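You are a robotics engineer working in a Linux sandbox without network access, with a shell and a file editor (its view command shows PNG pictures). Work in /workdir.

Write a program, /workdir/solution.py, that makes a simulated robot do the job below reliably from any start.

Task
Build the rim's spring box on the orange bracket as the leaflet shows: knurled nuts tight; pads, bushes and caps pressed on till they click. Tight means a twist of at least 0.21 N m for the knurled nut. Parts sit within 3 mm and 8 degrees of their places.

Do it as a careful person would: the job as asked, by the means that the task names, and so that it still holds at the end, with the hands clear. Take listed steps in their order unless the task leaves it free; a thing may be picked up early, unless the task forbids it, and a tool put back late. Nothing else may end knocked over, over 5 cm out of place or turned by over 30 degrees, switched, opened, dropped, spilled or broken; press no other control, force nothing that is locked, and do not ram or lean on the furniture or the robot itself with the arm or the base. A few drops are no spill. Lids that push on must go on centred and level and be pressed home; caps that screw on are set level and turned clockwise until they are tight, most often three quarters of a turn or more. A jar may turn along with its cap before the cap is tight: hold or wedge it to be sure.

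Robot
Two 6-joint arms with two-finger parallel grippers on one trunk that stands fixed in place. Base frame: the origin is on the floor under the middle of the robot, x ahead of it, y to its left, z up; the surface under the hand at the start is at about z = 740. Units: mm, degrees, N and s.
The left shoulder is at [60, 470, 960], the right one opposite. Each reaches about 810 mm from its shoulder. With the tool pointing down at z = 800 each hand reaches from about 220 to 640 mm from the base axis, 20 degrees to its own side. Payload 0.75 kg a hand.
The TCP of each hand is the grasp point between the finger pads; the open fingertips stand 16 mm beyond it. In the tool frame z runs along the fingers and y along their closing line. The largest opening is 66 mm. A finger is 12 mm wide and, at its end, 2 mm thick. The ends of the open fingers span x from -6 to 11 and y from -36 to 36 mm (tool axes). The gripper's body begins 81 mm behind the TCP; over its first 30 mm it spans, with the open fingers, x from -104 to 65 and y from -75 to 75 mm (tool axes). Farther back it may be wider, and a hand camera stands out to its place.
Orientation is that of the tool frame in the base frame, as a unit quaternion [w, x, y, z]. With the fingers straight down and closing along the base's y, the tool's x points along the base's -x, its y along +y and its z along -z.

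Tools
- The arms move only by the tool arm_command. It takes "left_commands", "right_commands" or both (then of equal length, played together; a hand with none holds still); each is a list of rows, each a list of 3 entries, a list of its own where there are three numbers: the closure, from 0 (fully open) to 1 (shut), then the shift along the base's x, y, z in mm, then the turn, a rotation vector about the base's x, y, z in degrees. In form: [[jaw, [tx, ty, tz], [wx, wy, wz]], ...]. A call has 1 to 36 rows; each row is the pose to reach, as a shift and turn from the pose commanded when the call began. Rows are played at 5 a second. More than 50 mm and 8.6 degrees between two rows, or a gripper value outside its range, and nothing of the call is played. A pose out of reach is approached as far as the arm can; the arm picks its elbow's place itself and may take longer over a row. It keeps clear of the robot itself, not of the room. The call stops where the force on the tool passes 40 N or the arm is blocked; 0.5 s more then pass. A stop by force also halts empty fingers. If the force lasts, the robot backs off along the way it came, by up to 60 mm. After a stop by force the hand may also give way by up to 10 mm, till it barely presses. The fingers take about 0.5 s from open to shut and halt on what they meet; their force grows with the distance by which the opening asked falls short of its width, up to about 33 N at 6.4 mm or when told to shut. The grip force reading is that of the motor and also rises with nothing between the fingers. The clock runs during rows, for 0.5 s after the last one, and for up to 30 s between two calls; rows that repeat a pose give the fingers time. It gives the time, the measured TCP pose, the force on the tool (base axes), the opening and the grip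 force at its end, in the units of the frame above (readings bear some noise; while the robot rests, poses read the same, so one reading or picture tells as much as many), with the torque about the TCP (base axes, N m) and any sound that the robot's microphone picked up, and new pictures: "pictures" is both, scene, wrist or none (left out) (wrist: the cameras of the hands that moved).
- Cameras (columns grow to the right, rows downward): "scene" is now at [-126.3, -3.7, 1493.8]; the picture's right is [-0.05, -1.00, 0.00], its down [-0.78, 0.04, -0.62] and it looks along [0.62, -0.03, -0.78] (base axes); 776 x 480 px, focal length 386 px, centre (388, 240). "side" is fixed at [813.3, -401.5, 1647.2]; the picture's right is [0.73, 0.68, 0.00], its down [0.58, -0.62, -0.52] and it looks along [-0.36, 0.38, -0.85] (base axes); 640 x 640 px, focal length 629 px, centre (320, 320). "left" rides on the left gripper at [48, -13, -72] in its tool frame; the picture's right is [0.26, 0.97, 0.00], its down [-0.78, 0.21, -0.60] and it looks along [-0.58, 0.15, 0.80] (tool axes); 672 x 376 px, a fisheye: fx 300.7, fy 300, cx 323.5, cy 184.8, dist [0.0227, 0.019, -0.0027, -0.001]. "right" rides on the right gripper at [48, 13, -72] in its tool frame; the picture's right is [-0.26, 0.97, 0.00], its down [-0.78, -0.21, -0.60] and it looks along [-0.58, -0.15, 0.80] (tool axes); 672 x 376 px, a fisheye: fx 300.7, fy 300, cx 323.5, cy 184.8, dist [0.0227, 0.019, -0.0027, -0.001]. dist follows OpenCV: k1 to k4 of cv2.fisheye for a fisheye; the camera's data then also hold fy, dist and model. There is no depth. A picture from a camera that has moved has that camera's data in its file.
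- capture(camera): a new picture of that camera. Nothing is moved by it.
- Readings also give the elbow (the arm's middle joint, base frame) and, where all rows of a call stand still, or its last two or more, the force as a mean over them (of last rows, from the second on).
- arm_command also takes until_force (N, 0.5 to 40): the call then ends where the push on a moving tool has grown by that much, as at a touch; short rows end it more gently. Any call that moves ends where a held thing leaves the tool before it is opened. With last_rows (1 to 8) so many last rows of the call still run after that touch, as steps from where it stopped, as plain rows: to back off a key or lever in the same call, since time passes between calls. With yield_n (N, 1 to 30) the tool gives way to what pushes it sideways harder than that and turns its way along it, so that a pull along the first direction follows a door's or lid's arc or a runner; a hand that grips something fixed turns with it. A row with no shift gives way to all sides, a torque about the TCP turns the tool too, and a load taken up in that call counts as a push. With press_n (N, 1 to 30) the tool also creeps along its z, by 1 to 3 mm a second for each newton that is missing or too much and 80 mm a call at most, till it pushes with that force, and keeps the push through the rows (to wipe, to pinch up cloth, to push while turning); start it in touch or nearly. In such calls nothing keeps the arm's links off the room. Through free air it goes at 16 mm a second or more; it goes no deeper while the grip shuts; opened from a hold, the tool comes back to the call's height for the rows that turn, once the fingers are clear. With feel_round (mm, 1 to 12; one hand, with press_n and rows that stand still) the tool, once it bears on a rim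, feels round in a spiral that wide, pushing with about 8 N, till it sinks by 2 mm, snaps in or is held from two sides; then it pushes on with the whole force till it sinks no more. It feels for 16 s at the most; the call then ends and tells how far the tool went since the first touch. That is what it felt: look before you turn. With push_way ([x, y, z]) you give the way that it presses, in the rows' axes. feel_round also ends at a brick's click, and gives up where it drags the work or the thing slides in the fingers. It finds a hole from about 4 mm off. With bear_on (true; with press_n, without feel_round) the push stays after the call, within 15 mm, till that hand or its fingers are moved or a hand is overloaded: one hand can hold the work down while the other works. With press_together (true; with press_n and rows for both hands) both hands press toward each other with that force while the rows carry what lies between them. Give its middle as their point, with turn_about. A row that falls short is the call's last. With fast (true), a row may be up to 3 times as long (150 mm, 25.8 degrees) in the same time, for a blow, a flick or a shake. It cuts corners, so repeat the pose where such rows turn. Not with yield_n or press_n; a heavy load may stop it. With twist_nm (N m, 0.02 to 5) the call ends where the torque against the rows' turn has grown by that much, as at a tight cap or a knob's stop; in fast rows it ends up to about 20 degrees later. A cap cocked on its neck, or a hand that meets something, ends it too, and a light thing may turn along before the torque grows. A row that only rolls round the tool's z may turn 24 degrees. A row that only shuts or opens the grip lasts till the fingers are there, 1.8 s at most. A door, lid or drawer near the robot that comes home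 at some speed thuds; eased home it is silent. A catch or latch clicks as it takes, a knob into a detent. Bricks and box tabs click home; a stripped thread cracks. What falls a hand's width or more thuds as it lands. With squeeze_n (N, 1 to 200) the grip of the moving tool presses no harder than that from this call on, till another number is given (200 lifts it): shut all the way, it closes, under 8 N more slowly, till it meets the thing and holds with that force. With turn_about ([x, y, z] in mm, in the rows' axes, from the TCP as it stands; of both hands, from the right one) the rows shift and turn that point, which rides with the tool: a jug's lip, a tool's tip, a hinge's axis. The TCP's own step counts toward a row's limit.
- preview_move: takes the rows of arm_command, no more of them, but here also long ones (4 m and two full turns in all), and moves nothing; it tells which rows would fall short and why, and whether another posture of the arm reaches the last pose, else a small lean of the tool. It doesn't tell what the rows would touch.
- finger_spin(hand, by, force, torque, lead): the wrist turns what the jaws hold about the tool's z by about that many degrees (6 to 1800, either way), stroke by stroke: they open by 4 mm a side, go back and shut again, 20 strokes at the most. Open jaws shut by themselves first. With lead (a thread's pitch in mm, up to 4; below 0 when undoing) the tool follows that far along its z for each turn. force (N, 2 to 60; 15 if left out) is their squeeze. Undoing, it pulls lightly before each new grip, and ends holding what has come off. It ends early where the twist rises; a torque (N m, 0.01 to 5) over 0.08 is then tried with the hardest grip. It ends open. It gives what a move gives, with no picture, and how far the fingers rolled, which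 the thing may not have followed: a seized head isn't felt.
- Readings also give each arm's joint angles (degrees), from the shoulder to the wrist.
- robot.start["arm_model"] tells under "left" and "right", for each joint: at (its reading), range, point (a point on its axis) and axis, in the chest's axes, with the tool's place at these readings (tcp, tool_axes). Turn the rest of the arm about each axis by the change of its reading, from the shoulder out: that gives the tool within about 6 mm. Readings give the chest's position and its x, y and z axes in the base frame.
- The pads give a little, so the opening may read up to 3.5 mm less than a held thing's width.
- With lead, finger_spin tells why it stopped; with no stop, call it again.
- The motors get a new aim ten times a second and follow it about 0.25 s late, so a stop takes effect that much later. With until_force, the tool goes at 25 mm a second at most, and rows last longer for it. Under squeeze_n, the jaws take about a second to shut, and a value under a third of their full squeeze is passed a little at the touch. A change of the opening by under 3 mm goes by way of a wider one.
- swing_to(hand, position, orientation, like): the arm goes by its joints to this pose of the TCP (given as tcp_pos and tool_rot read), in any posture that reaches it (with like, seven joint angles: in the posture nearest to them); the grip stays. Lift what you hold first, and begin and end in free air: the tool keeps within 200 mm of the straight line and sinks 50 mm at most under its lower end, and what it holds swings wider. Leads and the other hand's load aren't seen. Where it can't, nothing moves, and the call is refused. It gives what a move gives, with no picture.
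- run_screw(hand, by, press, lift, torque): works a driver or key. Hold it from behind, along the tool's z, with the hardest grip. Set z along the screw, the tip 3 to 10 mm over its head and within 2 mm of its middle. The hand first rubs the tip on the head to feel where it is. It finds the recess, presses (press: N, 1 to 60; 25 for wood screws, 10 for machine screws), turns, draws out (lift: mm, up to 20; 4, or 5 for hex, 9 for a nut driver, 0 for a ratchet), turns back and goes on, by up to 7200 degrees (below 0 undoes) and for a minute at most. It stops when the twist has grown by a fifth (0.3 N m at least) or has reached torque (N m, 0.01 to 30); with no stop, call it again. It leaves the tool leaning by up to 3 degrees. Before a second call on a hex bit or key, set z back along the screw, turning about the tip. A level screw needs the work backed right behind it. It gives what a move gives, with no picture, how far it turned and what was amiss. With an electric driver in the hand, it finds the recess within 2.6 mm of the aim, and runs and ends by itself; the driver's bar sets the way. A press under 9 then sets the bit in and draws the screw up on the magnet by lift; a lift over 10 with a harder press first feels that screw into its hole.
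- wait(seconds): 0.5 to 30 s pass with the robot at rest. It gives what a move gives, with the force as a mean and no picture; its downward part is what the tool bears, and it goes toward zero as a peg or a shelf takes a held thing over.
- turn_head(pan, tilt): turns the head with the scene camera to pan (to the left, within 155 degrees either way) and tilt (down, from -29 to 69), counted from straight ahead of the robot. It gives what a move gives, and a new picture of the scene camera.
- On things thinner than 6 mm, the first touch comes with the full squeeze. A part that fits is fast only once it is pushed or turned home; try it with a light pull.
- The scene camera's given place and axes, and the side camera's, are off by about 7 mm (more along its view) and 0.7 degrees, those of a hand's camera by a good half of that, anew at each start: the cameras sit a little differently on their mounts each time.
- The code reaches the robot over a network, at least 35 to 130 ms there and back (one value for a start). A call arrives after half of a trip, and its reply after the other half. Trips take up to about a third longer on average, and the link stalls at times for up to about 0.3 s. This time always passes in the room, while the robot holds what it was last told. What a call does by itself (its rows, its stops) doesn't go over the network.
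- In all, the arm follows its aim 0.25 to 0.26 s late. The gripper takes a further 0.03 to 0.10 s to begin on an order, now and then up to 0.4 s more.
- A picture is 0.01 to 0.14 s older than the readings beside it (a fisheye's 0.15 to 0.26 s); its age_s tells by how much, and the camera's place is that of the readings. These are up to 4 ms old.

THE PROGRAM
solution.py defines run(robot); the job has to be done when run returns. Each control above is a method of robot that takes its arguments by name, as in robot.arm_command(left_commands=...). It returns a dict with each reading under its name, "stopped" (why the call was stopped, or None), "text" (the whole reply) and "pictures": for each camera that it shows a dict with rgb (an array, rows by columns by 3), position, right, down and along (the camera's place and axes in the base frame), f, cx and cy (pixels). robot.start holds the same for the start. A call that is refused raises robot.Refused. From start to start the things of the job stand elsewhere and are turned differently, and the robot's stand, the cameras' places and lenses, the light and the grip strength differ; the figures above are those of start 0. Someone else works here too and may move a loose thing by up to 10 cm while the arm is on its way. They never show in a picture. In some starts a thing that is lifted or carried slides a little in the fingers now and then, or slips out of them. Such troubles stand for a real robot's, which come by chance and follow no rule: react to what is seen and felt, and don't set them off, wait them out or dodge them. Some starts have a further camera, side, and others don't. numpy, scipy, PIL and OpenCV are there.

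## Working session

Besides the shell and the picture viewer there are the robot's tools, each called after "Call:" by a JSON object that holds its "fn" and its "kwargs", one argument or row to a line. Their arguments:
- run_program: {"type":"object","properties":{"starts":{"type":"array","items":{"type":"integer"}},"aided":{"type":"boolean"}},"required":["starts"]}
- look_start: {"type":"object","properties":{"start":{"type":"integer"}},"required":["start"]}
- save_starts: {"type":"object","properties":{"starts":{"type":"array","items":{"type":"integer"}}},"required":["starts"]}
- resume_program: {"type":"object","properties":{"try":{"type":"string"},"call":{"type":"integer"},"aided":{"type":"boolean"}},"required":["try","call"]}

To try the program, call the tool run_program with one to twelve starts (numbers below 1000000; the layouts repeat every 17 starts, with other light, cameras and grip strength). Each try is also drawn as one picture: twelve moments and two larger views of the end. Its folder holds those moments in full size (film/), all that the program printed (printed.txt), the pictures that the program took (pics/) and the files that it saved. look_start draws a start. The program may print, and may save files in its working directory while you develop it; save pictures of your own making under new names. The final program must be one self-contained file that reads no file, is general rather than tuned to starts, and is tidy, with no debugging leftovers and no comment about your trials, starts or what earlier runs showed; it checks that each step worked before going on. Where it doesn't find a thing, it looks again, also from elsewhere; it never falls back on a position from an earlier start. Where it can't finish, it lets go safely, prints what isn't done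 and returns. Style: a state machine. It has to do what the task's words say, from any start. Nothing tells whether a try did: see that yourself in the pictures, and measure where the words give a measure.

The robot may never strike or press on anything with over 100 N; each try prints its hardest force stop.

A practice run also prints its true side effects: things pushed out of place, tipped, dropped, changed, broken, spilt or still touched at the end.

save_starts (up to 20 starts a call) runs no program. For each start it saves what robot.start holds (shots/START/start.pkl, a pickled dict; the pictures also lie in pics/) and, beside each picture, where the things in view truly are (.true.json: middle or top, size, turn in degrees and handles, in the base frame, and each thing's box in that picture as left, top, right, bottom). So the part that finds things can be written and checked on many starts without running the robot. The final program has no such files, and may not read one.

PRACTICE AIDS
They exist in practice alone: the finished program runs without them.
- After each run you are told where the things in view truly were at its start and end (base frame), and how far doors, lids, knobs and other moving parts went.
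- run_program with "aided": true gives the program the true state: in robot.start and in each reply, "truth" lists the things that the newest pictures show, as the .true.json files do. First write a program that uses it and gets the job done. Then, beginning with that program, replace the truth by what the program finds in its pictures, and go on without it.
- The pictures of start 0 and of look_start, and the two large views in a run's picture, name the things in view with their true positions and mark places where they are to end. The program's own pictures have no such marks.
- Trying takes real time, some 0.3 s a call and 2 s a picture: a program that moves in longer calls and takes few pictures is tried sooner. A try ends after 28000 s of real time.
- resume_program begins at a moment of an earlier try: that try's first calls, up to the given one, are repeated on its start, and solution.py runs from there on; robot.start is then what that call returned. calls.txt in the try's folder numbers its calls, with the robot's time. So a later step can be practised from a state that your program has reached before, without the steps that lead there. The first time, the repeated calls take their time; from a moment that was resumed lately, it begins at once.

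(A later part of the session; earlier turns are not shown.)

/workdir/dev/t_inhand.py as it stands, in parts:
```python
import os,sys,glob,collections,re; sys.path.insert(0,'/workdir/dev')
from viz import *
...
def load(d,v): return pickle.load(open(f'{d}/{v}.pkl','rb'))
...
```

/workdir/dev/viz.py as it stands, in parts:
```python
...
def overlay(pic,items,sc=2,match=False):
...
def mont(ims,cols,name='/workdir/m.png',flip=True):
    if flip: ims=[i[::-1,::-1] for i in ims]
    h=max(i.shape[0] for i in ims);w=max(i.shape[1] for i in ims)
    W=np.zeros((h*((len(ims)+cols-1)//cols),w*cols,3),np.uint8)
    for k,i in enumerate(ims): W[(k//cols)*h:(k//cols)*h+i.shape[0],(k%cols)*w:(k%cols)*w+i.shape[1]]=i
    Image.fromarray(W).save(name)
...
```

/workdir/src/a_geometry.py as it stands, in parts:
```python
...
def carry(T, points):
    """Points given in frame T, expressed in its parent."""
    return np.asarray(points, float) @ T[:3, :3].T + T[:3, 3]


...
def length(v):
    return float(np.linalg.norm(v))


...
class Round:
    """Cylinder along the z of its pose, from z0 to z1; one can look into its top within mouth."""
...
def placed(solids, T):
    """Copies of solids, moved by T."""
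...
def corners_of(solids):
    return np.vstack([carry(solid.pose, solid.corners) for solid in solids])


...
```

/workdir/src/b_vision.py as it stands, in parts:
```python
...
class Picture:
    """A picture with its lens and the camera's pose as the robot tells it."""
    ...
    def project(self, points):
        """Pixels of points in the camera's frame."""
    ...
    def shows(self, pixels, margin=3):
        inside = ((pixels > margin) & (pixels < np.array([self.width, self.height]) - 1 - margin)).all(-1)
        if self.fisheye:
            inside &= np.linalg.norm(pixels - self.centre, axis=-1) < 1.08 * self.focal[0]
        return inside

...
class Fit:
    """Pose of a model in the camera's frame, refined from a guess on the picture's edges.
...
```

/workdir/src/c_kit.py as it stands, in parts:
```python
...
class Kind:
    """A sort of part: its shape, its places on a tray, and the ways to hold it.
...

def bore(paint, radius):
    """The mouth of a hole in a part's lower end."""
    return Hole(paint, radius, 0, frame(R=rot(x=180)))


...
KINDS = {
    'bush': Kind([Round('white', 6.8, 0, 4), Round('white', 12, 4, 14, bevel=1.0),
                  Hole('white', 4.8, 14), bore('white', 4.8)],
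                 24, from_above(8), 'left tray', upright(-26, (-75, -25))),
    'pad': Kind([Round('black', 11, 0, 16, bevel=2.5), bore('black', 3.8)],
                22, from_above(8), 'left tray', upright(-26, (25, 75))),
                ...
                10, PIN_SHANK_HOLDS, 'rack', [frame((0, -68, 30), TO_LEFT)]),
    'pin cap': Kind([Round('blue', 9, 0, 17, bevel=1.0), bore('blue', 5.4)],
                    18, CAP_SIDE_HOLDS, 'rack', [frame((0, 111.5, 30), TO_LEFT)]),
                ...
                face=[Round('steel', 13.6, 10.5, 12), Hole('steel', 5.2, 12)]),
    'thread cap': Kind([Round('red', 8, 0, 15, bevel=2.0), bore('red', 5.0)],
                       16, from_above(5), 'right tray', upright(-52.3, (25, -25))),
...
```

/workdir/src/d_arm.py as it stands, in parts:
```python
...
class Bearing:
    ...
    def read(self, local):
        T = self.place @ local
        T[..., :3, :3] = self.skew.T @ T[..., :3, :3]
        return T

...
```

View /workdir/m.png

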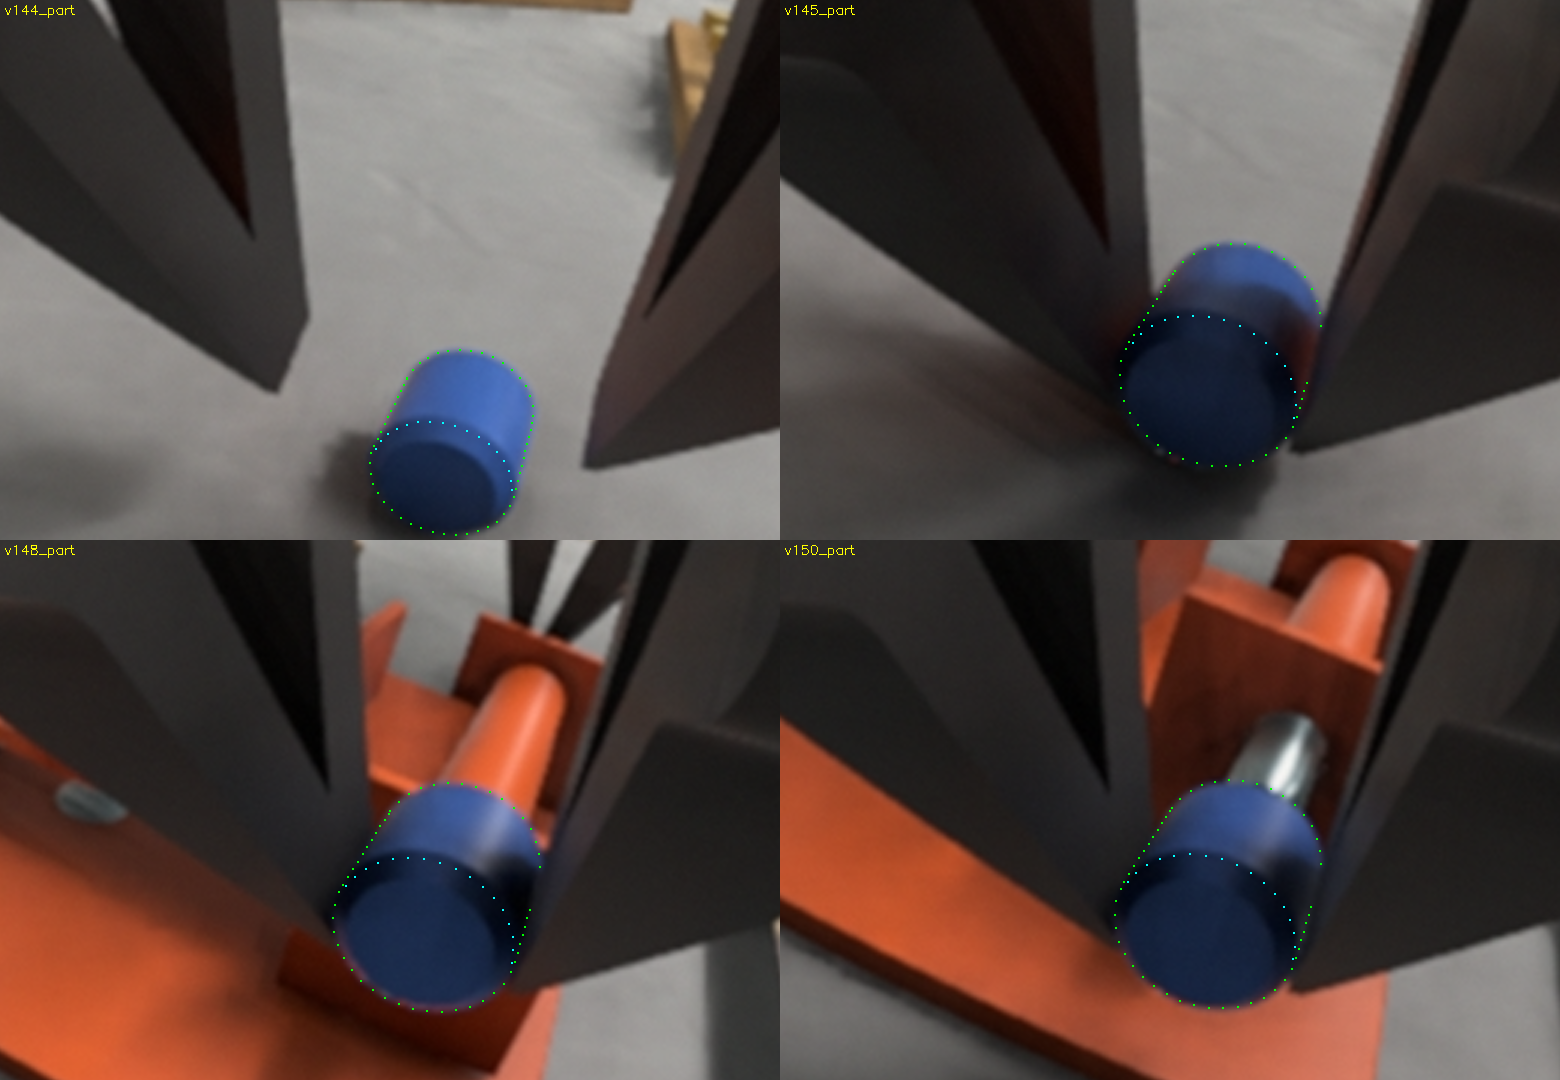

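```bash
cd /workdir; cat > dev/zoom.py <<'E'
"""zoom.py cols scale half run:id ... : raw and overlay crops round the first item"""
import sys,glob; sys.path.insert(0,'/workdir/dev')
from viz import *
from e_world import *
cols,S,h=int(sys.argv[1]),int(sys.argv[2]),int(sys.argv[3]); ims=[]
for a in sys.argv[4:]:
    r,v=a.split(':'); raw=v.endswith('r'); v=v.rstrip('r')
    f=glob.glob(f'/workdir/runs/{r}/v{int(v):03d}_*.pkl')[0]; d=pickle.load(open(f,'rb')); pic=Picture(d['data'],d['gains'])
    sol,pose=d['items'][0][:2]; c=pic.project(carry(pose,corners_of(sol).mean(0))).round().astype(int)
    im=overlay(pic,[] if raw else d['items'],S); im=np.pad(im,((h*S,h*S),(h*S,h*S),(0,0)))[c[1]*S:(c[1]+2*h)*S,c[0]*S:(c[0]+2*h)*S]
    im=np.ascontiguousarray(im[::-1,::-1]); cv2.putText(im,a[4:],(4,14),0,0.45,(255,255,0),1); ims.append(im)
mont(ims,cols,flip=False)
E
for s in 0 3 9; do grep -B7 "TROUBLE the pad" runs/044_start$s/log.txt | grep -v play | cut -c1-140; grep -A22 "TROUBLE the pad" runs/044_start$s/log.txt | grep -E "HUNT|LOOK" | cut -c1-250; done; grep -E "INSPECT pad|part .*share" runs/044_start11/log.txt | sed -n '14,32p' | cut -c1-130
```

```text
[ 245.7 #154] ==== NEXT pad
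[ 245.7 #154] CKPT 3 call 154
[ 245.7 #154] ==== FETCH pad
[ 245.7 #154] hold pad tool [  1. -10.  12.] 14.0
[ 253.7 #156]   sight left tray [ 1.8 -1.   0.5 -0.2  0.1 -0.1] share 0.82 260 v075_left_tray
[ 253.7 #156]   part [ 1.8 -8.5  0.   0.  -0.  -0. ] share 0.18 cover 0.63 14 v076_part
[ 253.7 #156] TROUBLE the pad is not where it was
[ 264.2 #164] HUNT pad [456.6 369.2  20. ] [(0.66, [445.0, 306.0, 12.0]), (0.68, [590.0, 500.0, 0.0]), (0.51, [550.0, -150.0, 0.0]), (0.74, [680.0, -480.0, 0.0])] v079_head
[ 270.7 #166] LOOK FOR pad [445.1 305.6  12. ] 125 [(np.float64(1.04), 'left tray', [448.0, 309.0, 20.0], [-0.0, -0.0, 1.0]), (np.float64(1.02), 'bracket', [362.0, 85.0, 15.0], [-1.0, 0.1, -0.0]), (np.float64(0.22), 'table', [502.0, 388.0, 8.0], [-0.
[ 277.2 #168] LOOK FOR pad [448.2 308.6  19.9] 64.0 [(np.float64(1.13), 'left tray', [449.0, 308.0, 20.0], [-0.0, -0.0, 1.0])] TRUE [435.0,297.0,760.0] v083_hunt
[ 248.3 #145] ==== NEXT pad
[ 248.3 #145] CKPT 2 call 145
[ 248.3 #145] ==== FETCH pad
[ 248.3 #145] hold pad tool [ -5.2  -9.1 -59.8] 13.0
[ 254.7 #147]   sight left tray [ 0.2  0.1  0.8 -0.1  0.2  0.1] share 0.86 342 v071_left_tray
[ 254.7 #147]   part [-0.9 -0.9  0.   0.  -0.   0. ] share 0.03 cover 0.17 2 v072_part
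[ 254.7 #147] TROUBLE the pad is not where it was
[ 265.6 #155] HUNT pad [426.4 249.3  20. ] [(0.79, [489.0, 180.0, 12.0]), (0.65, [600.0, 480.0, 0.0]), (0.74, [640.0, -445.0, 0.0]), (0.52, [705.0, -485.0, 0.0])] v075_head
[ 273.6 #157] LOOK FOR pad [488.6 180.4  12. ] 125 [(np.float64(1.13), 'left tray', [492.0, 181.0, 20.0], [-0.0, -0.0, 1.0]), (np.float64(0.27), 'left tray', [502.0, 240.0, 23.0], [0.3, -1.0, -0.0]), (np.float64(0.22), 'table', [389.0, -124.0, 12.0],
[ 279.9 #159] LOOK FOR pad [491.6 181.1  19.9] 64.0 [(np.float64(1.14), 'left tray', [491.0, 181.0, 20.0], [-0.0, -0.0, 1.0])] TRUE [401.0,292.0,760.0] v079_hunt
[ 162.4 #103] ==== NEXT pad
[ 162.4 #103] CKPT 2 call 103
[ 162.4 #103] ==== FETCH pad
[ 162.4 #103] hold pad tool [ -2.1  -9.9 -23.9] 14.0
[ 169.5 #105]   sight left tray [ 2.9  1.3  0.3 -0.  -0.4  0.1] share 0.83 378 v057_left_tray
[ 169.5 #105]   part [0. 0. 0. 0. 0. 0.] share 0.0 cover 0.0 0 v058_part
[ 169.5 #105] TROUBLE the pad is not where it was
[ 180.4 #113] HUNT pad [440.3 305.7  20. ] [(0.68, [454.0, 242.0, 12.0]), (0.72, [595.0, 495.0, 0.0]), (0.45, [655.0, 495.0, 0.0]), (0.73, [670.0, -465.0, 0.0])] v061_head
[ 187.1 #115] LOOK FOR pad [453.8 242.1  12. ] 125 [(np.float64(1.11), 'left tray', [453.0, 242.0, 20.0], [0.0, 0.0, 1.0]), (np.float64(0.72), 'table', [704.0, -82.0, 10.0], [-0.7, -0.7, 0.0]), (np.float64(0.44), 'rack', [698.0, -107.0, 23.0], [-0.7,
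[ 193.8 #117] LOOK FOR pad [452.6 242.   20. ] 64.0 [(np.float64(1.09), 'left tray', [453.0, 242.0, 20.0], [-0.0, -0.0, 1.0])] TRUE [434.0,348.0,760.0] v065_hunt
[ 162.8 #107]   part [-0.   0.   0.2 -0.1  0.2  0. ] share 0.95 cover 0.75 90 v053_part
[ 169.2 #109]   part [ 0.1  0.2 -0.  -0.   0.   0. ] share 1.0 cover 1.0 71 v055_part
[ 171.8 #111]   part [-0.1  0.2 -0.  -0.   0.   0. ] share 1.0 cover 1.0 63 v057_part
[ 178.5 #116]   part [-0.4  0.  -0.  -0.  -0.   0. ] share 0.82 cover 1.0 18 v059_part
[ 187.6 #119]   part [-0.2  0.   0.5  0.  -0.1 -0. ] share 1.0 cover 1.0 22 v061_part
[ 190.7 #121]   part [-0.  0.  0. -0. -0. -0.] share 1.0 cover 0.99 22 v063_part
[ 193.4 #123]   part [-0.  0.  0.  0. -0. -0.] share 1.0 cover 0.99 22 v065_part
[ 202.9 #130]   part [-0.  -0.2 -3.5  0.   0.   0. ] share 1.0 cover 0.99 48 v067_part
[ 202.9 #130] INSPECT pad [-0.  -0.2 -3.5  0.   0.   0. ] 1.0 0.99 TRUE [383.0,346.0,760.0]
[ 209.0 #132]   part [ 0.4  0.2 -0.   0.  -0.   0. ] share 1.0 cover 1.0 79 v069_part
[ 211.4 #134]   part [ 0.   0.2 -0.   0.  -0.   0. ] share 0.95 cover 1.0 61 v071_part
[ 215.5 #137]   part [-0.3 -0.   0.   0.  -0.  -0. ] share 0.65 cover 1.0 13 v073_part
[ 215.5 #137]   part [-0.3 -0.   0.   0.  -0.  -0. ] share 0.65 cover 1.0 13 v074_part
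[ 224.7 #140]   part [-1.  -0.1  1.5  0.  -0.2 -0. ] share 1.0 cover 0.99 18 v076_part
[ 227.6 #142]   part [ 0.1 -0.   0.   0.  -0.  -0. ] share 0.95 cover 0.92 18 v078_part
[ 230.5 #144]   part [ 0. -0.  0.  0. -0. -0.] share 0.95 cover 0.96 20 v080_part
[ 239.9 #151]   part [-0.1 -0.1 -0.6  0.1 -0.   0. ] share 0.96 cover 0.98 72 v082_part
[ 239.9 #151] INSPECT pad [-0.1 -0.1 -0.6  0.1 -0.   0. ] 0.96 0.98 TRUE [358.0,22.0,753.0]
[ 324.6 #193]   part [ 0.9  0.1  0.4 -0.1 -0.1  0.1] share 0.96 cover 1.0 111 v094_part
```

```bash
cd /workdir; python3 - <<'E'
import sys,glob; sys.path.insert(0,'dev')
from viz import *
from e_world import *
# close views of red caps in right-tray sights
c=[]
for f in glob.glob('runs/044_start[27]/v*_right_tray.pkl'):
    d=pickle.load(open(f,'rb')); pose=d['items'][0][1]; pic=Picture(d['data'],d['gains'])
    for sl in KINDS['thread cap'].slots:
        p=carry(pose@sl,(0,0,7)); px=pic.project(p)
        if pic.shows(px,45) and p[2]>0: c.append((length(p),f,sl,px))
c.sort(key=lambda x:x[0]); ims=[]
for dist,f,sl,px in c[:8]:
    d=pickle.load(open(f,'rb')); pose=d['items'][0][1]; pic=Picture(d['data'],d['gains']); S=5;h=38; q=px.round().astype(int)
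    print(round(dist),f)
    im=overlay(pic,[(KINDS['thread cap'].solids,pose@sl)],S); ims.append(im[(q[1]-h)*S:(q[1]+h)*S,(q[0]-h)*S:(q[0]+h)*S])
mont(ims,4)
E
```

```text
119 runs/044_start2/v300_right_tray.pkl
126 runs/044_start2/v296_right_tray.pkl
137 runs/044_start2/v298_right_tray.pkl
151 runs/044_start2/v296_right_tray.pkl
```

View /workdir/m.png

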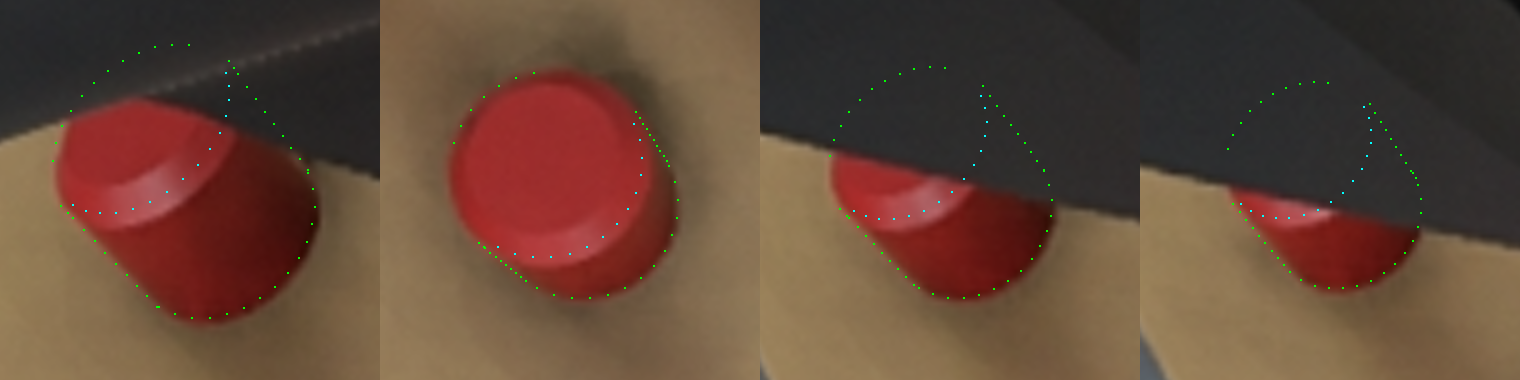

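```bash
cd /workdir; python3 - <<'E'
p='src/c_kit.py'; s=open(p).read()
s=s.replace('''def bore(paint''','''def chamfered(paint, radius, height, chamfer):
    """A cylinder whose top edge is cut off."""
    return [Round(paint, radius, 0, height - chamfer), Round(paint, radius - chamfer, height - 0.1, height)]


def bore(paint''')
s=s.replace("Kind([Round('black', 11, 0, 16, bevel=2.5), bore('black', 3.8)],","Kind(chamfered('black', 11, 16, 3) + [bore('black', 3.8)],")
s=s.replace("Kind([Round('blue', 9, 0, 17, bevel=1.0), bore('blue', 5.4)],","Kind(chamfered('blue', 9, 17, 2) + [bore('blue', 5.4)],")
s=s.replace("Kind([Round('red', 8, 0, 15, bevel=2.0), bore('red', 5.0)],","Kind(chamfered('red', 8, 15, 2) + [bore('red', 5.0)],")
open(p,'w').write(s)
E
cat > /tmp/z.py <<'E'
import sys,glob; sys.path.insert(0,'/workdir/dev')
from viz import *
from e_world import *
ims=[]
for v,name in [(57,'pad'),(71,'pad'),(65,'pad'),(82,'pad'),(133+1,'pin cap'),(144,'pin cap'),(150,'pin cap'),(157,'pin cap')]:
    d=pickle.load(open(glob.glob(f'/workdir/runs/044_start11/v{v:03d}_*')[0],'rb')); pic=Picture(d['data'],d['gains'])
    _,pose,hid=d['items'][0]; sol=placed(KINDS[name].solids,inv(d['pivot']))
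    fit=Fit(pic,sol,pose,(8,8,8,.3,.3,.3),hid,reaches=(4,3,3,3),step=1.0)
    print(v,name,round(length(fit.pose[:3,3])-length(pose[:3,3]),1),round(fit.share,2),fit.count)
    q=pic.project(carry(fit.pose,corners_of(sol).mean(0))).round().astype(int); S=4;h=48
    im=overlay(pic,[(sol,fit.pose,hid)],S); im=np.pad(im,((h*S,h*S),(h*S,h*S),(0,0))); im=(255*(im/255)**.7).astype(np.uint8); ims.append(im[q[1]*S:(q[1]+2*h)*S,q[0]*S:(q[0]+2*h)*S])
mont(ims,4)
E
python3 /tmp/z.py
```

```text
57 pad -0.1 0.91 96
71 pad 0.5 0.95 106
65 pad -1.7 0.97 72
82 pad -0.4 0.89 94
134 pin cap 0.3 0.69 72
144 pin cap -2.0 0.94 97
150 pin cap -1.7 0.88 81
157 pin cap -0.9 0.98 93
```

View /workdir/m.png

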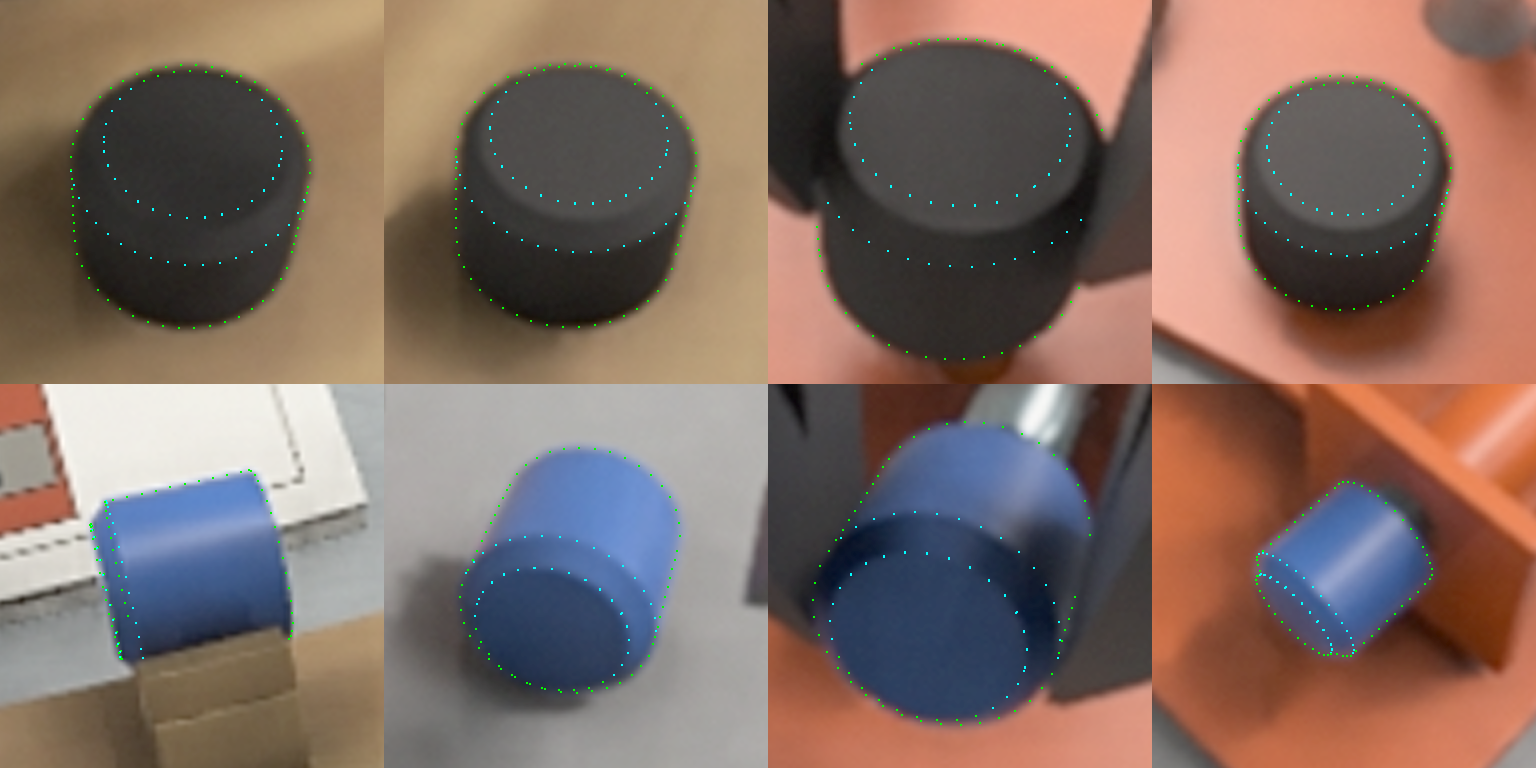

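```bash
cd /workdir; for s in 6 3 4; do echo "--- $s"; ./L 044_start$s "==== BRING" " play| settle|  part |[0-9] part| off |in hand|survey [lr]|==== NEXT|CKPT" | sed -n '1,/FETCH/p' | cut -c1-125 | awk '/sight bracket/{s=$0;next} /lag/{l=$0; n++; next} {if(l)print n" x ",l,"\n     ",s; l="";n=0; print}' ; done
```

```text
--- 6
6 ==== BRING bush
6 drag left [0. 0. 0.]
12 gap 4.1
12 x  37 lag [347.3 39.] [3.5 -2.6 6.4 0. 0. -0.9] sag [1.3 -0.6 1.3 0. -0.5 -1.1] 
      37 sight bracket [21.4 29. 1.3 1.2 -2.1 21.5] share 0.57 113 v018_bracket
39 sight failed bracket 0.16666666666666666 26 v019_lost_bracket
39 TROUBLE the bracket is not where it was
39 ==== RECOVER bush
44 ==== SURVEY bush
47 survey bracket [342.5 37.3] 2.1 0.9 0.87
47 ==== BRING bush
47 drag left [0. 0. 0.]
54 gap 3.9
4 x  63 lag [290.6 45.9] [-6.3 -3.8 -0.2 0. 0. -2.6] sag [1.4 -0.1 0.4 0.4 -0. -1.7] 
      63 sight bracket [2.7 3.3 -0.9 -0. -0. 2.8] share 0.93 160 v028_bracket
66 ==== SURVEY bush
69 survey bracket [303.8 44.8] 1.6 0.9 0.87
69 ==== FETCH bush
--- 3
6 ==== BRING bush
6 drag left [0. -12. 0.]
12 gap 3.7
8 x  29 lag [450.7 2.3] [-3.2 -0.2 -16. 0. 0. -6.1] sag [1.8 -0.2 0.7 0.5 -0.3 -1.] 
      29 sight bracket [22.6 29.3 18.2 -0.5 -2.2 26.7] share 0.67 113 v014_bracket
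30 SAID stopped in row 1 (left hand): the held thing left the tool; the commanded pose is now the measured one
30 TROUBLE the left arm was stopped in row 1 (left hand): the held thing left the tool; the commanded pose is now the measure
30 ==== RECOVER bush
35 ==== SURVEY bush
38 survey bracket [469. 16.] 9.8 0.87 0.92
38 ==== BRING bush
38 drag left [0. 0. 0.]
46 gap 3.7
5 x  57 lag [386.6 8.4] [-8.2 -6.8 0. 0. 0. -4.7] sag [2.1 0.3 -0.4 -0.4 0.6 -1.4] 
      57 sight bracket [13.9 22.4 -1.6 0.1 0.2 17.4] share 0.87 149 v024_bracket
59 sight failed bracket 0.12352941176470589 21 v025_lost_bracket
59 TROUBLE the bracket is not where it was
59 ==== RECOVER bush
64 ==== SURVEY bush
67 survey bracket [387.7 22.9] 0.3 0.91 0.9
67 ==== BRING bush
67 drag left [0. 0. 0.]
73 gap 3.8
7 x  88 lag [290.4 33.4] [2.4 1.4 -0.1 0. 0. 1.2] sag [1.3 0.4 -0.4 0.3 0.5 -0.9] 
      88 sight bracket [1.2 0.3 -0.2 -0.1 -0.1 0.6] share 0.86 152 v037_bracket
91 ==== SURVEY bush
94 survey bracket [295.8 40.8] -0.4 0.86 0.7
94 ==== FETCH bush
--- 4
6 ==== BRING bush
6 drag left [0. -18. 0.]
14 gap 3.7
9 x  33 lag [470.7 39.3] [-5.3 -0.5 -0. 0. 0. -1.2] sag [1.6 -0.8 2. 0.6 -1. -1.1] 
      33 sight bracket [14.9 14.8 -1.5 0.1 -0.1 11.9] share 0.89 209 v015_bracket
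34 SAID stopped in row 6 (left hand): the held thing left the tool; the commanded pose is now the measured one
34 TROUBLE the left arm was stopped in row 6 (left hand): the held thing left the tool; the commanded pose is now the measure
34 ==== RECOVER bush
39 ==== SURVEY bush
42 survey bracket [468.4 28.3] 4.9 0.88 0.97
42 ==== BRING bush
42 drag left [0. 0. 0.]
49 gap 4.3
11 x  72 lag [301.8 52.9] [-5.2 -1.4 0.3 0. 0. -2.4] sag [1.8 0.7 0.1 0.2 0.3 -1.4] 
      72 sight bracket [16.3 20.1 -2.8 -0.1 -0.1 15.6] share 0.85 221 v031_bracket
74 sight failed bracket 0.45544554455445546 92 v032_lost_bracket
74 TROUBLE the bracket is not where it was
74 ==== RECOVER bush
79 ==== SURVEY bush
82 survey bracket [300.5 44.8] 2.5 0.9 0.91
82 ==== FETCH bush
```

```bash
cd /workdir; for s in 1; do echo "--- $s"; ./L 044_start$s "==== BRING" " play| settle|  part |[0-9] part| off |in hand|survey [lr]|==== NEXT|CKPT" | cut -c1-135 | awk '/sight bracket/{s=$0;next} /lag/{l=$0; n++; next} {if(l)print n" x ",l,"\n     ",s; l="";n=0; print}' | head -90 ; done
```

```text
--- 1
6 ==== BRING bush
6 drag left [0. -9. 0.]
12 gap 3.8
18 x  49 lag [293.7 39.5] [-11.3 -0.7 -0.2 0. 0. -0.1] sag [1.4 0.2 0.7 0.8 -0.4 -1.2] 
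      49 sight bracket [11.7 2.1 -3.2 -0.3 1.8 1.5] share 0.85 157 v024_bracket
50 SAID left hand out of reach, approached as far as the arm can: row 6 (row 6: the arm would meet the robot's body; short by 9.0 mm an
51 sight failed bracket 0.13333333333333333 24 v025_lost_bracket
51 TROUBLE the bracket is not where it was
51 ==== RECOVER bush
56 ==== SURVEY bush
59 survey bracket [285.9 36.6] -0.1 0.77 0.65
59 ==== BRING bush
59 drag left [0. 0. 0.]
67 gap 3.8
3 x  74 lag [322. 51.3] [2.9 6.1 -1.2 0. 0. -1.1] sag [-1.4 -0.1 0.2 0. -0.4 1.9] 
      74 sight bracket [1.4 -2.3 1.2 -0.2 0.6 0.2] share 0.61 68 v033_bracket
77 ==== SURVEY bush
80 survey bracket [313.6 34.7] 1.5 0.8 0.51
80 ==== BRING bush
80 drag left [0. 0. 0.]
86 gap 3.8
1 x  89 lag [290.2 33.] [-28.9 -0.3 0.9 0. 0. 5.7] sag [0.2 0.1 -0.3 0.1 0.2 0.3] 
      89 sight bracket [21.7 -8.5 -3.4 -5.8 3.9 -6.2] share 0.7 105 v038_bracket
90 SAID left hand out of reach, approached as far as the arm can: row 5 (row 5: the arm would meet the robot's body; short by 8.0 mm an
90 TROUBLE the left arm does not reach
90 ==== RECOVER bush
95 ==== SURVEY bush
98 survey bracket [281.2 39.1] 7.3 0.73 0.61
98 ==== BRING bush
98 drag left [0. 0. 0.]
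100 sight failed bracket 0.27835051546391754 81 v041_lost_bracket
100 TROUBLE the bracket is not where it was
100 ==== RECOVER bush
105 ==== SURVEY bush
108 survey bracket [281.2 39.1] 7.4 0.73 0.61
108 ==== FETCH bush
110 sight left tray [11.9 12.8 16.4 6.6 -6.1 -2.1] share 0.94 581 v044_left_tray
110 hold bush tool [-1.6 -9.9 -18.] 5.0
112 sight left tray [0.3 1. -1.5 0.4 -0.2 0.] share 0.95 552 v045_left_tray
114 sight left tray [-0.1 -0.3 -0.3 0. 0. 0.1] share 0.94 495 v047_left_tray
116 gap 22.5 32.9
117 sight left tray [-0. 0.4 0.1 0.1 -0.1 0.1] share 0.91 353 v049_left_tray
118 ==== FIT bush
118 place [-5.8 -8.9 -65.8] 2.0
122 line up 1.3 9.4 [-0.8 -0.4 -0.5]
125 line up 1.1 9.9 [-0.5 -0.9 -0.2]
127 line up 0.7 9.0 [-0.7 -0.6 -0.4]
128 dip [1.7 1. 6.5] [-3.4, 5.0, 14.3]
129 push 5 17.3 [2.6 1.4 6.] [-0.7 0.1 -0.6] [-2.7, 3.7, 17.3]
129 MISSED at [2.6 1.4 6.]
130 SAID the left tool went since the first touch: [-3.6, 3.8, -3.9] | heard: snap | stopped in row 3 (left hand): it sank and bears ag
130 felt [-2.9 0. 2.4]
131 ==== FIX bush
133 ==== SECURE bush
133 ==== CHECK bush
135 INSPECT bush [-0.2 0.2 0.3 0. 0. -0.] 0.96 0.79 TRUE [422.0,253.0,759.0]
135 ==== SURVEY bush
138 survey bracket [281.1 39.7] 7.5 0.71 0.62
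138 ==== BRING bush
138 drag left [0. 0. 0.]
146 gap 4.0
147 sight failed bracket 0.3076923076923077 64 v066_lost_bracket
147 TROUBLE the bracket is not where it was
147 ==== RECOVER bush
152 ==== SURVEY bush
155 survey bracket [313.4 43.6] 5.7 0.71 0.41
155 ==== BRING bush
155 drag left [0. 0. 0.]
162 SAID left hand out of reach, approached as far as the arm can: row 7 (row 7: the arm would meet the robot's body; short by 4.0 mm a
164 SAID left hand out of reach, approached as far as the arm can: row 7 (row 7: the arm would meet the robot's body; short by 3.0 mm a
166 SAID left hand out of reach, approached as far as the arm can: row 7 (row 7: the arm would meet the robot's body; short by 3.0 mm a
168 SAID left hand out of reach, approached as far as the arm can: row 7 (row 7: the arm would meet the robot's body; short by 4.0 mm a
170 gap 3.7
171 sight failed bracket 0.28125 63 v071_lost_bracket
171 TROUBLE the bracket is not where it was
171 ==== RECOVER bush
176 ==== SURVEY bush
179 survey bracket [313.5 43.9] 5.1 0.71 0.4
179 ==== BRING bush
179 drag left [0. 0. 0.]
184 SAID left hand out of reach, approached as far as the arm can: row 8 (row 8: the arm would meet the robot's body; short by 3.0 mm a
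184 TROUBLE the left arm does not reach
184 ==== RECOVER bush
189 ==== SURVEY bush
192 survey bracket [313.5 43.8] 5.1 0.71 0.39
192 ==== BRING bush
192 drag left [0. 0. 0.]
198 SAID left hand out of reach, approached as far as the arm can: row 7 (row 7: the arm would meet the robot's body; short by 4.0 mm a
200 gap 3.9
201 sight failed bracket 0.2863636363636364 63 v080_lost_bracket
```

```bash
cd /workdir; ./L 044_start1 "==== BRING" " play| settle|  part |[0-9] part| off |in hand|survey [lr]|==== NEXT|CKPT" | sed -n '1,/TROUBLE/p' | cut -c1-105 | paste - - | sed 's/share//; s/_bracket//; s/sight bracket//' | cut -c1-175;  echo; ./L 044_start6 "==== BRING" " play| settle|  part |[0-9] part| off |in hand|survey [lr]|==== NEXT|CKPT" | sed -n '1,/TROUBLE/p' | grep sight | cut -c1-75 | paste - -; sed -n '/def drag/,/def locate/p' src_043/g_job.py
```

```text
6 ==== BRING bush	6 drag left [0. -9. 0.]
8  [-23.4 -2. -5.6 2.1 1.9 -1.]  0.92 282 v004	10 sight bracket [-0.1 0.5 0.4 -0.1 -0.1 0.1] share 0.9 321 v005_bracket
12 gap 3.8	13  [-0.1 0.1 -0. 0. -0. 0.1]  0.97 192 v006
15  [-0. 0.6 -0.9 0.1 -0.1 0.2]  0.97 192 v007	15 lag [561.5 37.6] [-7.2 -5.1 0.2 0. 0. -1.] sag [0.4 0. -0. 0. 0.3 -0.]
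17  [0.1 0.7 -0.8 -0.1 0. 0.6]  0.98 194 v008	17 lag [545.7 37.7] [-11.8 -9. -0. 0. 0. -1.9] sag [0.9 -0.1 0.1 0.1 0.6 -0.3]
19  [1.1 1.1 0. 0.1 -0. 0.9]  0.97 192 v009	19 lag [530. 37.8] [-10.7 -10. 0.3 0. 0. -2.4] sag [1.5 -0.2 0.4 0.1 0.3 -0.8]
21  [1.9 1.8 0.4 0. -0. 1.7]  0.95 188 v010	21 lag [514.2 37.9] [-7.8 -8.4 -0.3 0. 0. -2.5] sag [1.9 -0.4 0.7 0.2 -0.1 -1.2]
23  [3. 3.4 -0.2 0.1 -0.2 2.9]  0.94 183 v011	23 lag [498.5 38.1] [-4.1 -5.3 0.1 0. 0. -1.8] sag [2.1 -0.3 0.6 0.3 -0. -1.4]
25  [3.7 4.4 -0.3 -0. -0.1 3.8]  0.94 183 v012	25 lag [482.7 38.2] [-0.8 -2.5 0.3 0. 0. -1.3] sag [2. -0.2 0.4 0.3 0.1 -1.6]
27  [3.4 3.8 -0.1 0. -0.1 3.4]  0.92 180 v013	27 lag [467. 38.3] [4.6 4.8 -0.1 0. 0. 1.1] sag [1.7 -0.2 0.4 0.4 0. -1.6]
29  [1.5 1.7 -0.8 0.1 -0. 1.3]  0.92 184 v014	29 lag [451.2 38.4] [1.4 3.7 0.1 0. 0. 2.5] sag [1.7 -0.2 0.5 0.4 0.1 -1.4]
31  [1.1 0.9 -0.6 0.1 0.1 0.7]  0.93 184 v015	31 lag [435.5 38.5] [1.6 2.8 -0.2 0. 0. 1.2] sag [1.7 -0.2 0.6 0.4 0.1 -1.2]
33  [1.2 0.8 -0.7 0.1 -0.1 0.8]  0.92 182 v016	33 lag [419.7 38.6] [1.7 1.3 0. 0. 0. 0.3] sag [1.5 -0.2 0.5 0.6 0.1 -1.3]
35  [1.4 0.9 -0.5 -0. -0. 0.8]  0.93 185 v017	35 lag [404. 38.7] [-0.2 0.7 0. 0. 0. -0.3] sag [1.4 -0.2 0.7 0.5 -0.1 -1.4]
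37  [1.5 1. -0.6 0.1 -0.2 0.9]  0.91 181 v018	37 lag [388.2 38.8] [-0.6 -0.7 -0. 0. 0. 0.] sag [1.5 -0.2 0.6 0.6 -0.1 -1.3]
39  [1.5 1.1 -0.8 0.1 0. 1.]  0.91 181 v019	39 lag [372.5 38.9] [-0.3 -0.9 0.3 0. 0. 0.] sag [1.5 -0.1 0.6 0.6 -0.1 -1.3]
41  [1.6 1.1 -0.7 0.1 -0. 1.]  0.9 181 v020	41 lag [356.7 39.1] [-1.5 -0.3 -0.3 0. 0. -0.1] sag [1.5 -0.1 0.8 0.7 -0.3 -1.3]
43  [1.6 1.1 -0.8 -0. -0.1 1.1]  0.91 183 v021	43 lag [341. 39.2] [0.3 -0.1 0.1 0. 0. -0.] sag [1.4 -0.1 0.8 0.9 -0.5 -1.5]
45  [1.9 1.3 -0.9 0. -0.1 1.]  0.91 183 v022	45 lag [325.2 39.3] [0.7 1. 0.4 0. 0. 0.1] sag [1.4 -0.1 0.9 0.7 -0.5 -1.5]
47  [1.7 1.4 -1.3 -0. -0.1 1.]  0.9 181 v023	47 lag [309.5 39.4] [-0.1 0.6 -0.1 0. 0. 0.2] sag [1.4 0. 0.8 0.7 -0.5 -1.4]
49  [11.7 2.1 -3.2 -0.3 1.8 1.5]  0.85 157 v024	49 lag [293.7 39.5] [-11.3 -0.7 -0.2 0. 0. -0.1] sag [1.4 0.2 0.7 0.8 -0.4 -1.2]
50 SAID left hand out of reach, approached as far as the arm can: row 6 (row 6: the arm would meet the ro	51 sight failed bracket 0.13333333333333333 24 v025_lost
51 TROUBLE the bracket is not where it was	

8 sight bracket [-16.5 6.2 -1.3 0.8 3.1 0.5] share 0.91 299 v004_bracket	10 sight bracket [-0.8 -1.2 0.8 -0.2 0.1 -0.2] share 0.92 300 v005_bracket
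13 sight bracket [0.6 0.5 -0.2 -0.1 -0.1 0.1] share 0.95 172 v006_bracket	15 sight bracket [-0. 0.1 -0.4 -0.2 -0.1 -0.1] share 0.96 173 v007_bracket
17 sight bracket [-0.6 0.1 -0.9 0.3 -0.3 -0.] share 0.84 152 v008_bracket	19 sight bracket [0.4 0.4 -0.4 -0.1 0.1 0.4] share 0.94 172 v009_bracket
21 sight bracket [2.7 3.9 -0.6 0.3 -0.2 3.4] share 0.91 156 v010_bracket	23 sight bracket [4.8 6.5 -0.3 0.1 0.2 5.8] share 0.83 147 v011_bracket
25 sight bracket [7.9 10.9 -0.2 0.1 -0.2 9.4] share 0.94 159 v012_bracket	27 sight bracket [10.4 14.9 -0.4 -0. 0. 12.4] share 0.87 155 v013_bracket
29 sight bracket [12.4 18.9 -0.7 -0.1 -0.3 15.2] share 0.9 158 v014_bracket	31 sight bracket [14.3 22.1 -1.2 0.1 0.1 17.5] share 0.84 168 v015_bracket
33 sight bracket [15.9 24. -1. 0.2 0.1 18.7] share 0.94 197 v016_bracket	35 sight bracket [15.6 22.6 3.9 -1. 2. 19.8] share 0.64 119 v017_bracket
37 sight bracket [21.4 29. 1.3 1.2 -2.1 21.5] share 0.57 113 v018_bracket	39 sight failed bracket 0.16666666666666666 26 v019_lost_bracket
    def drag(self, goal):
        world = self.world
        place = world.places['bracket']
        options = []
        for side, way in (('left', 1), ('right', -1)):
            for lean in range(0, 50, 3):
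                grip = tool_at((-50, 52 * way, 27), pointing(0, lean))
                if stretch(side, place @ grip) < EASY_STRETCH:
                    options.append((lean, side, way, grip))
                    break
        lean, side, way, grip = min(options, key=lambda option: option[0])
        hand = self.hands[side]
        log('drag', side, lean)  #dev
        hand.bearings.pop('bracket', None)
        bearing = world.bearing(hand, 'bracket')
        hand.opening = 36
        hand.travel(bearing.read(shifted(grip, (-20, 0, 85))))
        self.look(hand, 'bracket', 30)
        hand.move(bearing.read(shifted(grip, (0, 0, 38))))
        self.look(hand, 'bracket')
        hand.move(bearing.read(grip), pace=8)
        hand.settle(bearing.read(grip), 2.0, 2.0)
        hand.jaws(0, squeeze_n=200)
        log('gap', hand.gap)  #dev
        self.look(hand, 'bracket')
        hand.offset = bearing.place[:3, 3] - place[:3, 3]
        log('offset', hand.offset)  #dev
        body = gripper_points(side, 36)
        path = [p for p in slide_path(world, goal) if clearance(ROOM[1:], carry(p @ grip, body)) > 14]
        held, sag = inv(bearing.place) @ hand.pose, hand.sag
        for want in path + path[-1:]:
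            want = shifted(want, hand.offset)
            now = hand.pose @ inv(held)
            level = frame(now[:3, 3] * [1, 1, 0] + bearing.place[2, 3] * UP, rot(z=heading(now)))
            hand.move(want @ inv(bearing.place) @ level @ held, pace=8, learn=0.5)
            now = hand.pose @ inv(held)
            bearing.place = frame(now[:3, 3], rot(z=heading(now)))
            self.look(hand, 'bracket', 8)
            log('lag', want[:2, 3], offset_of(want, bearing.place), 'sag', hand.sag - sag)  #dev
        hand.sag = sag
        hand.relax()
        hand.jaws(36)
        hand.move(shifted(hand.pose, 30 * UP), pace=10)
        hand.park()

    def get_bearing(self, hand, site, point):
        """Have a first look at a site from well above, if this hand has not seen it yet."""
        bearing = self.world.bearing(hand, site)
        if not bearing.known and site != 'table':
            target = carry(bearing.place, point)
            views = [tool_at(target, pointing(outward(hand.side, target), lean), (-5, 0, 115)) for lean in range(0, 46, 5)]
            hand.travel(next((v for v in views if stretch(hand.side, v) < EASY_STRETCH), views[-1]))
            self.look(hand, site, 30)
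        return bearing

    def rehearse(self, hand, tool):
        """Look at the bracket with the open hand from a pose in which a load will hide much of it."""
        bearing = self.get_bearing(hand, 'bracket', HINGE)
        hand.opening = FULL_OPENING
        hand.travel(bearing.read(tool))
        self.look(hand, 'bracket', 8)

    def locate(self, hand, part, hold, first):
```

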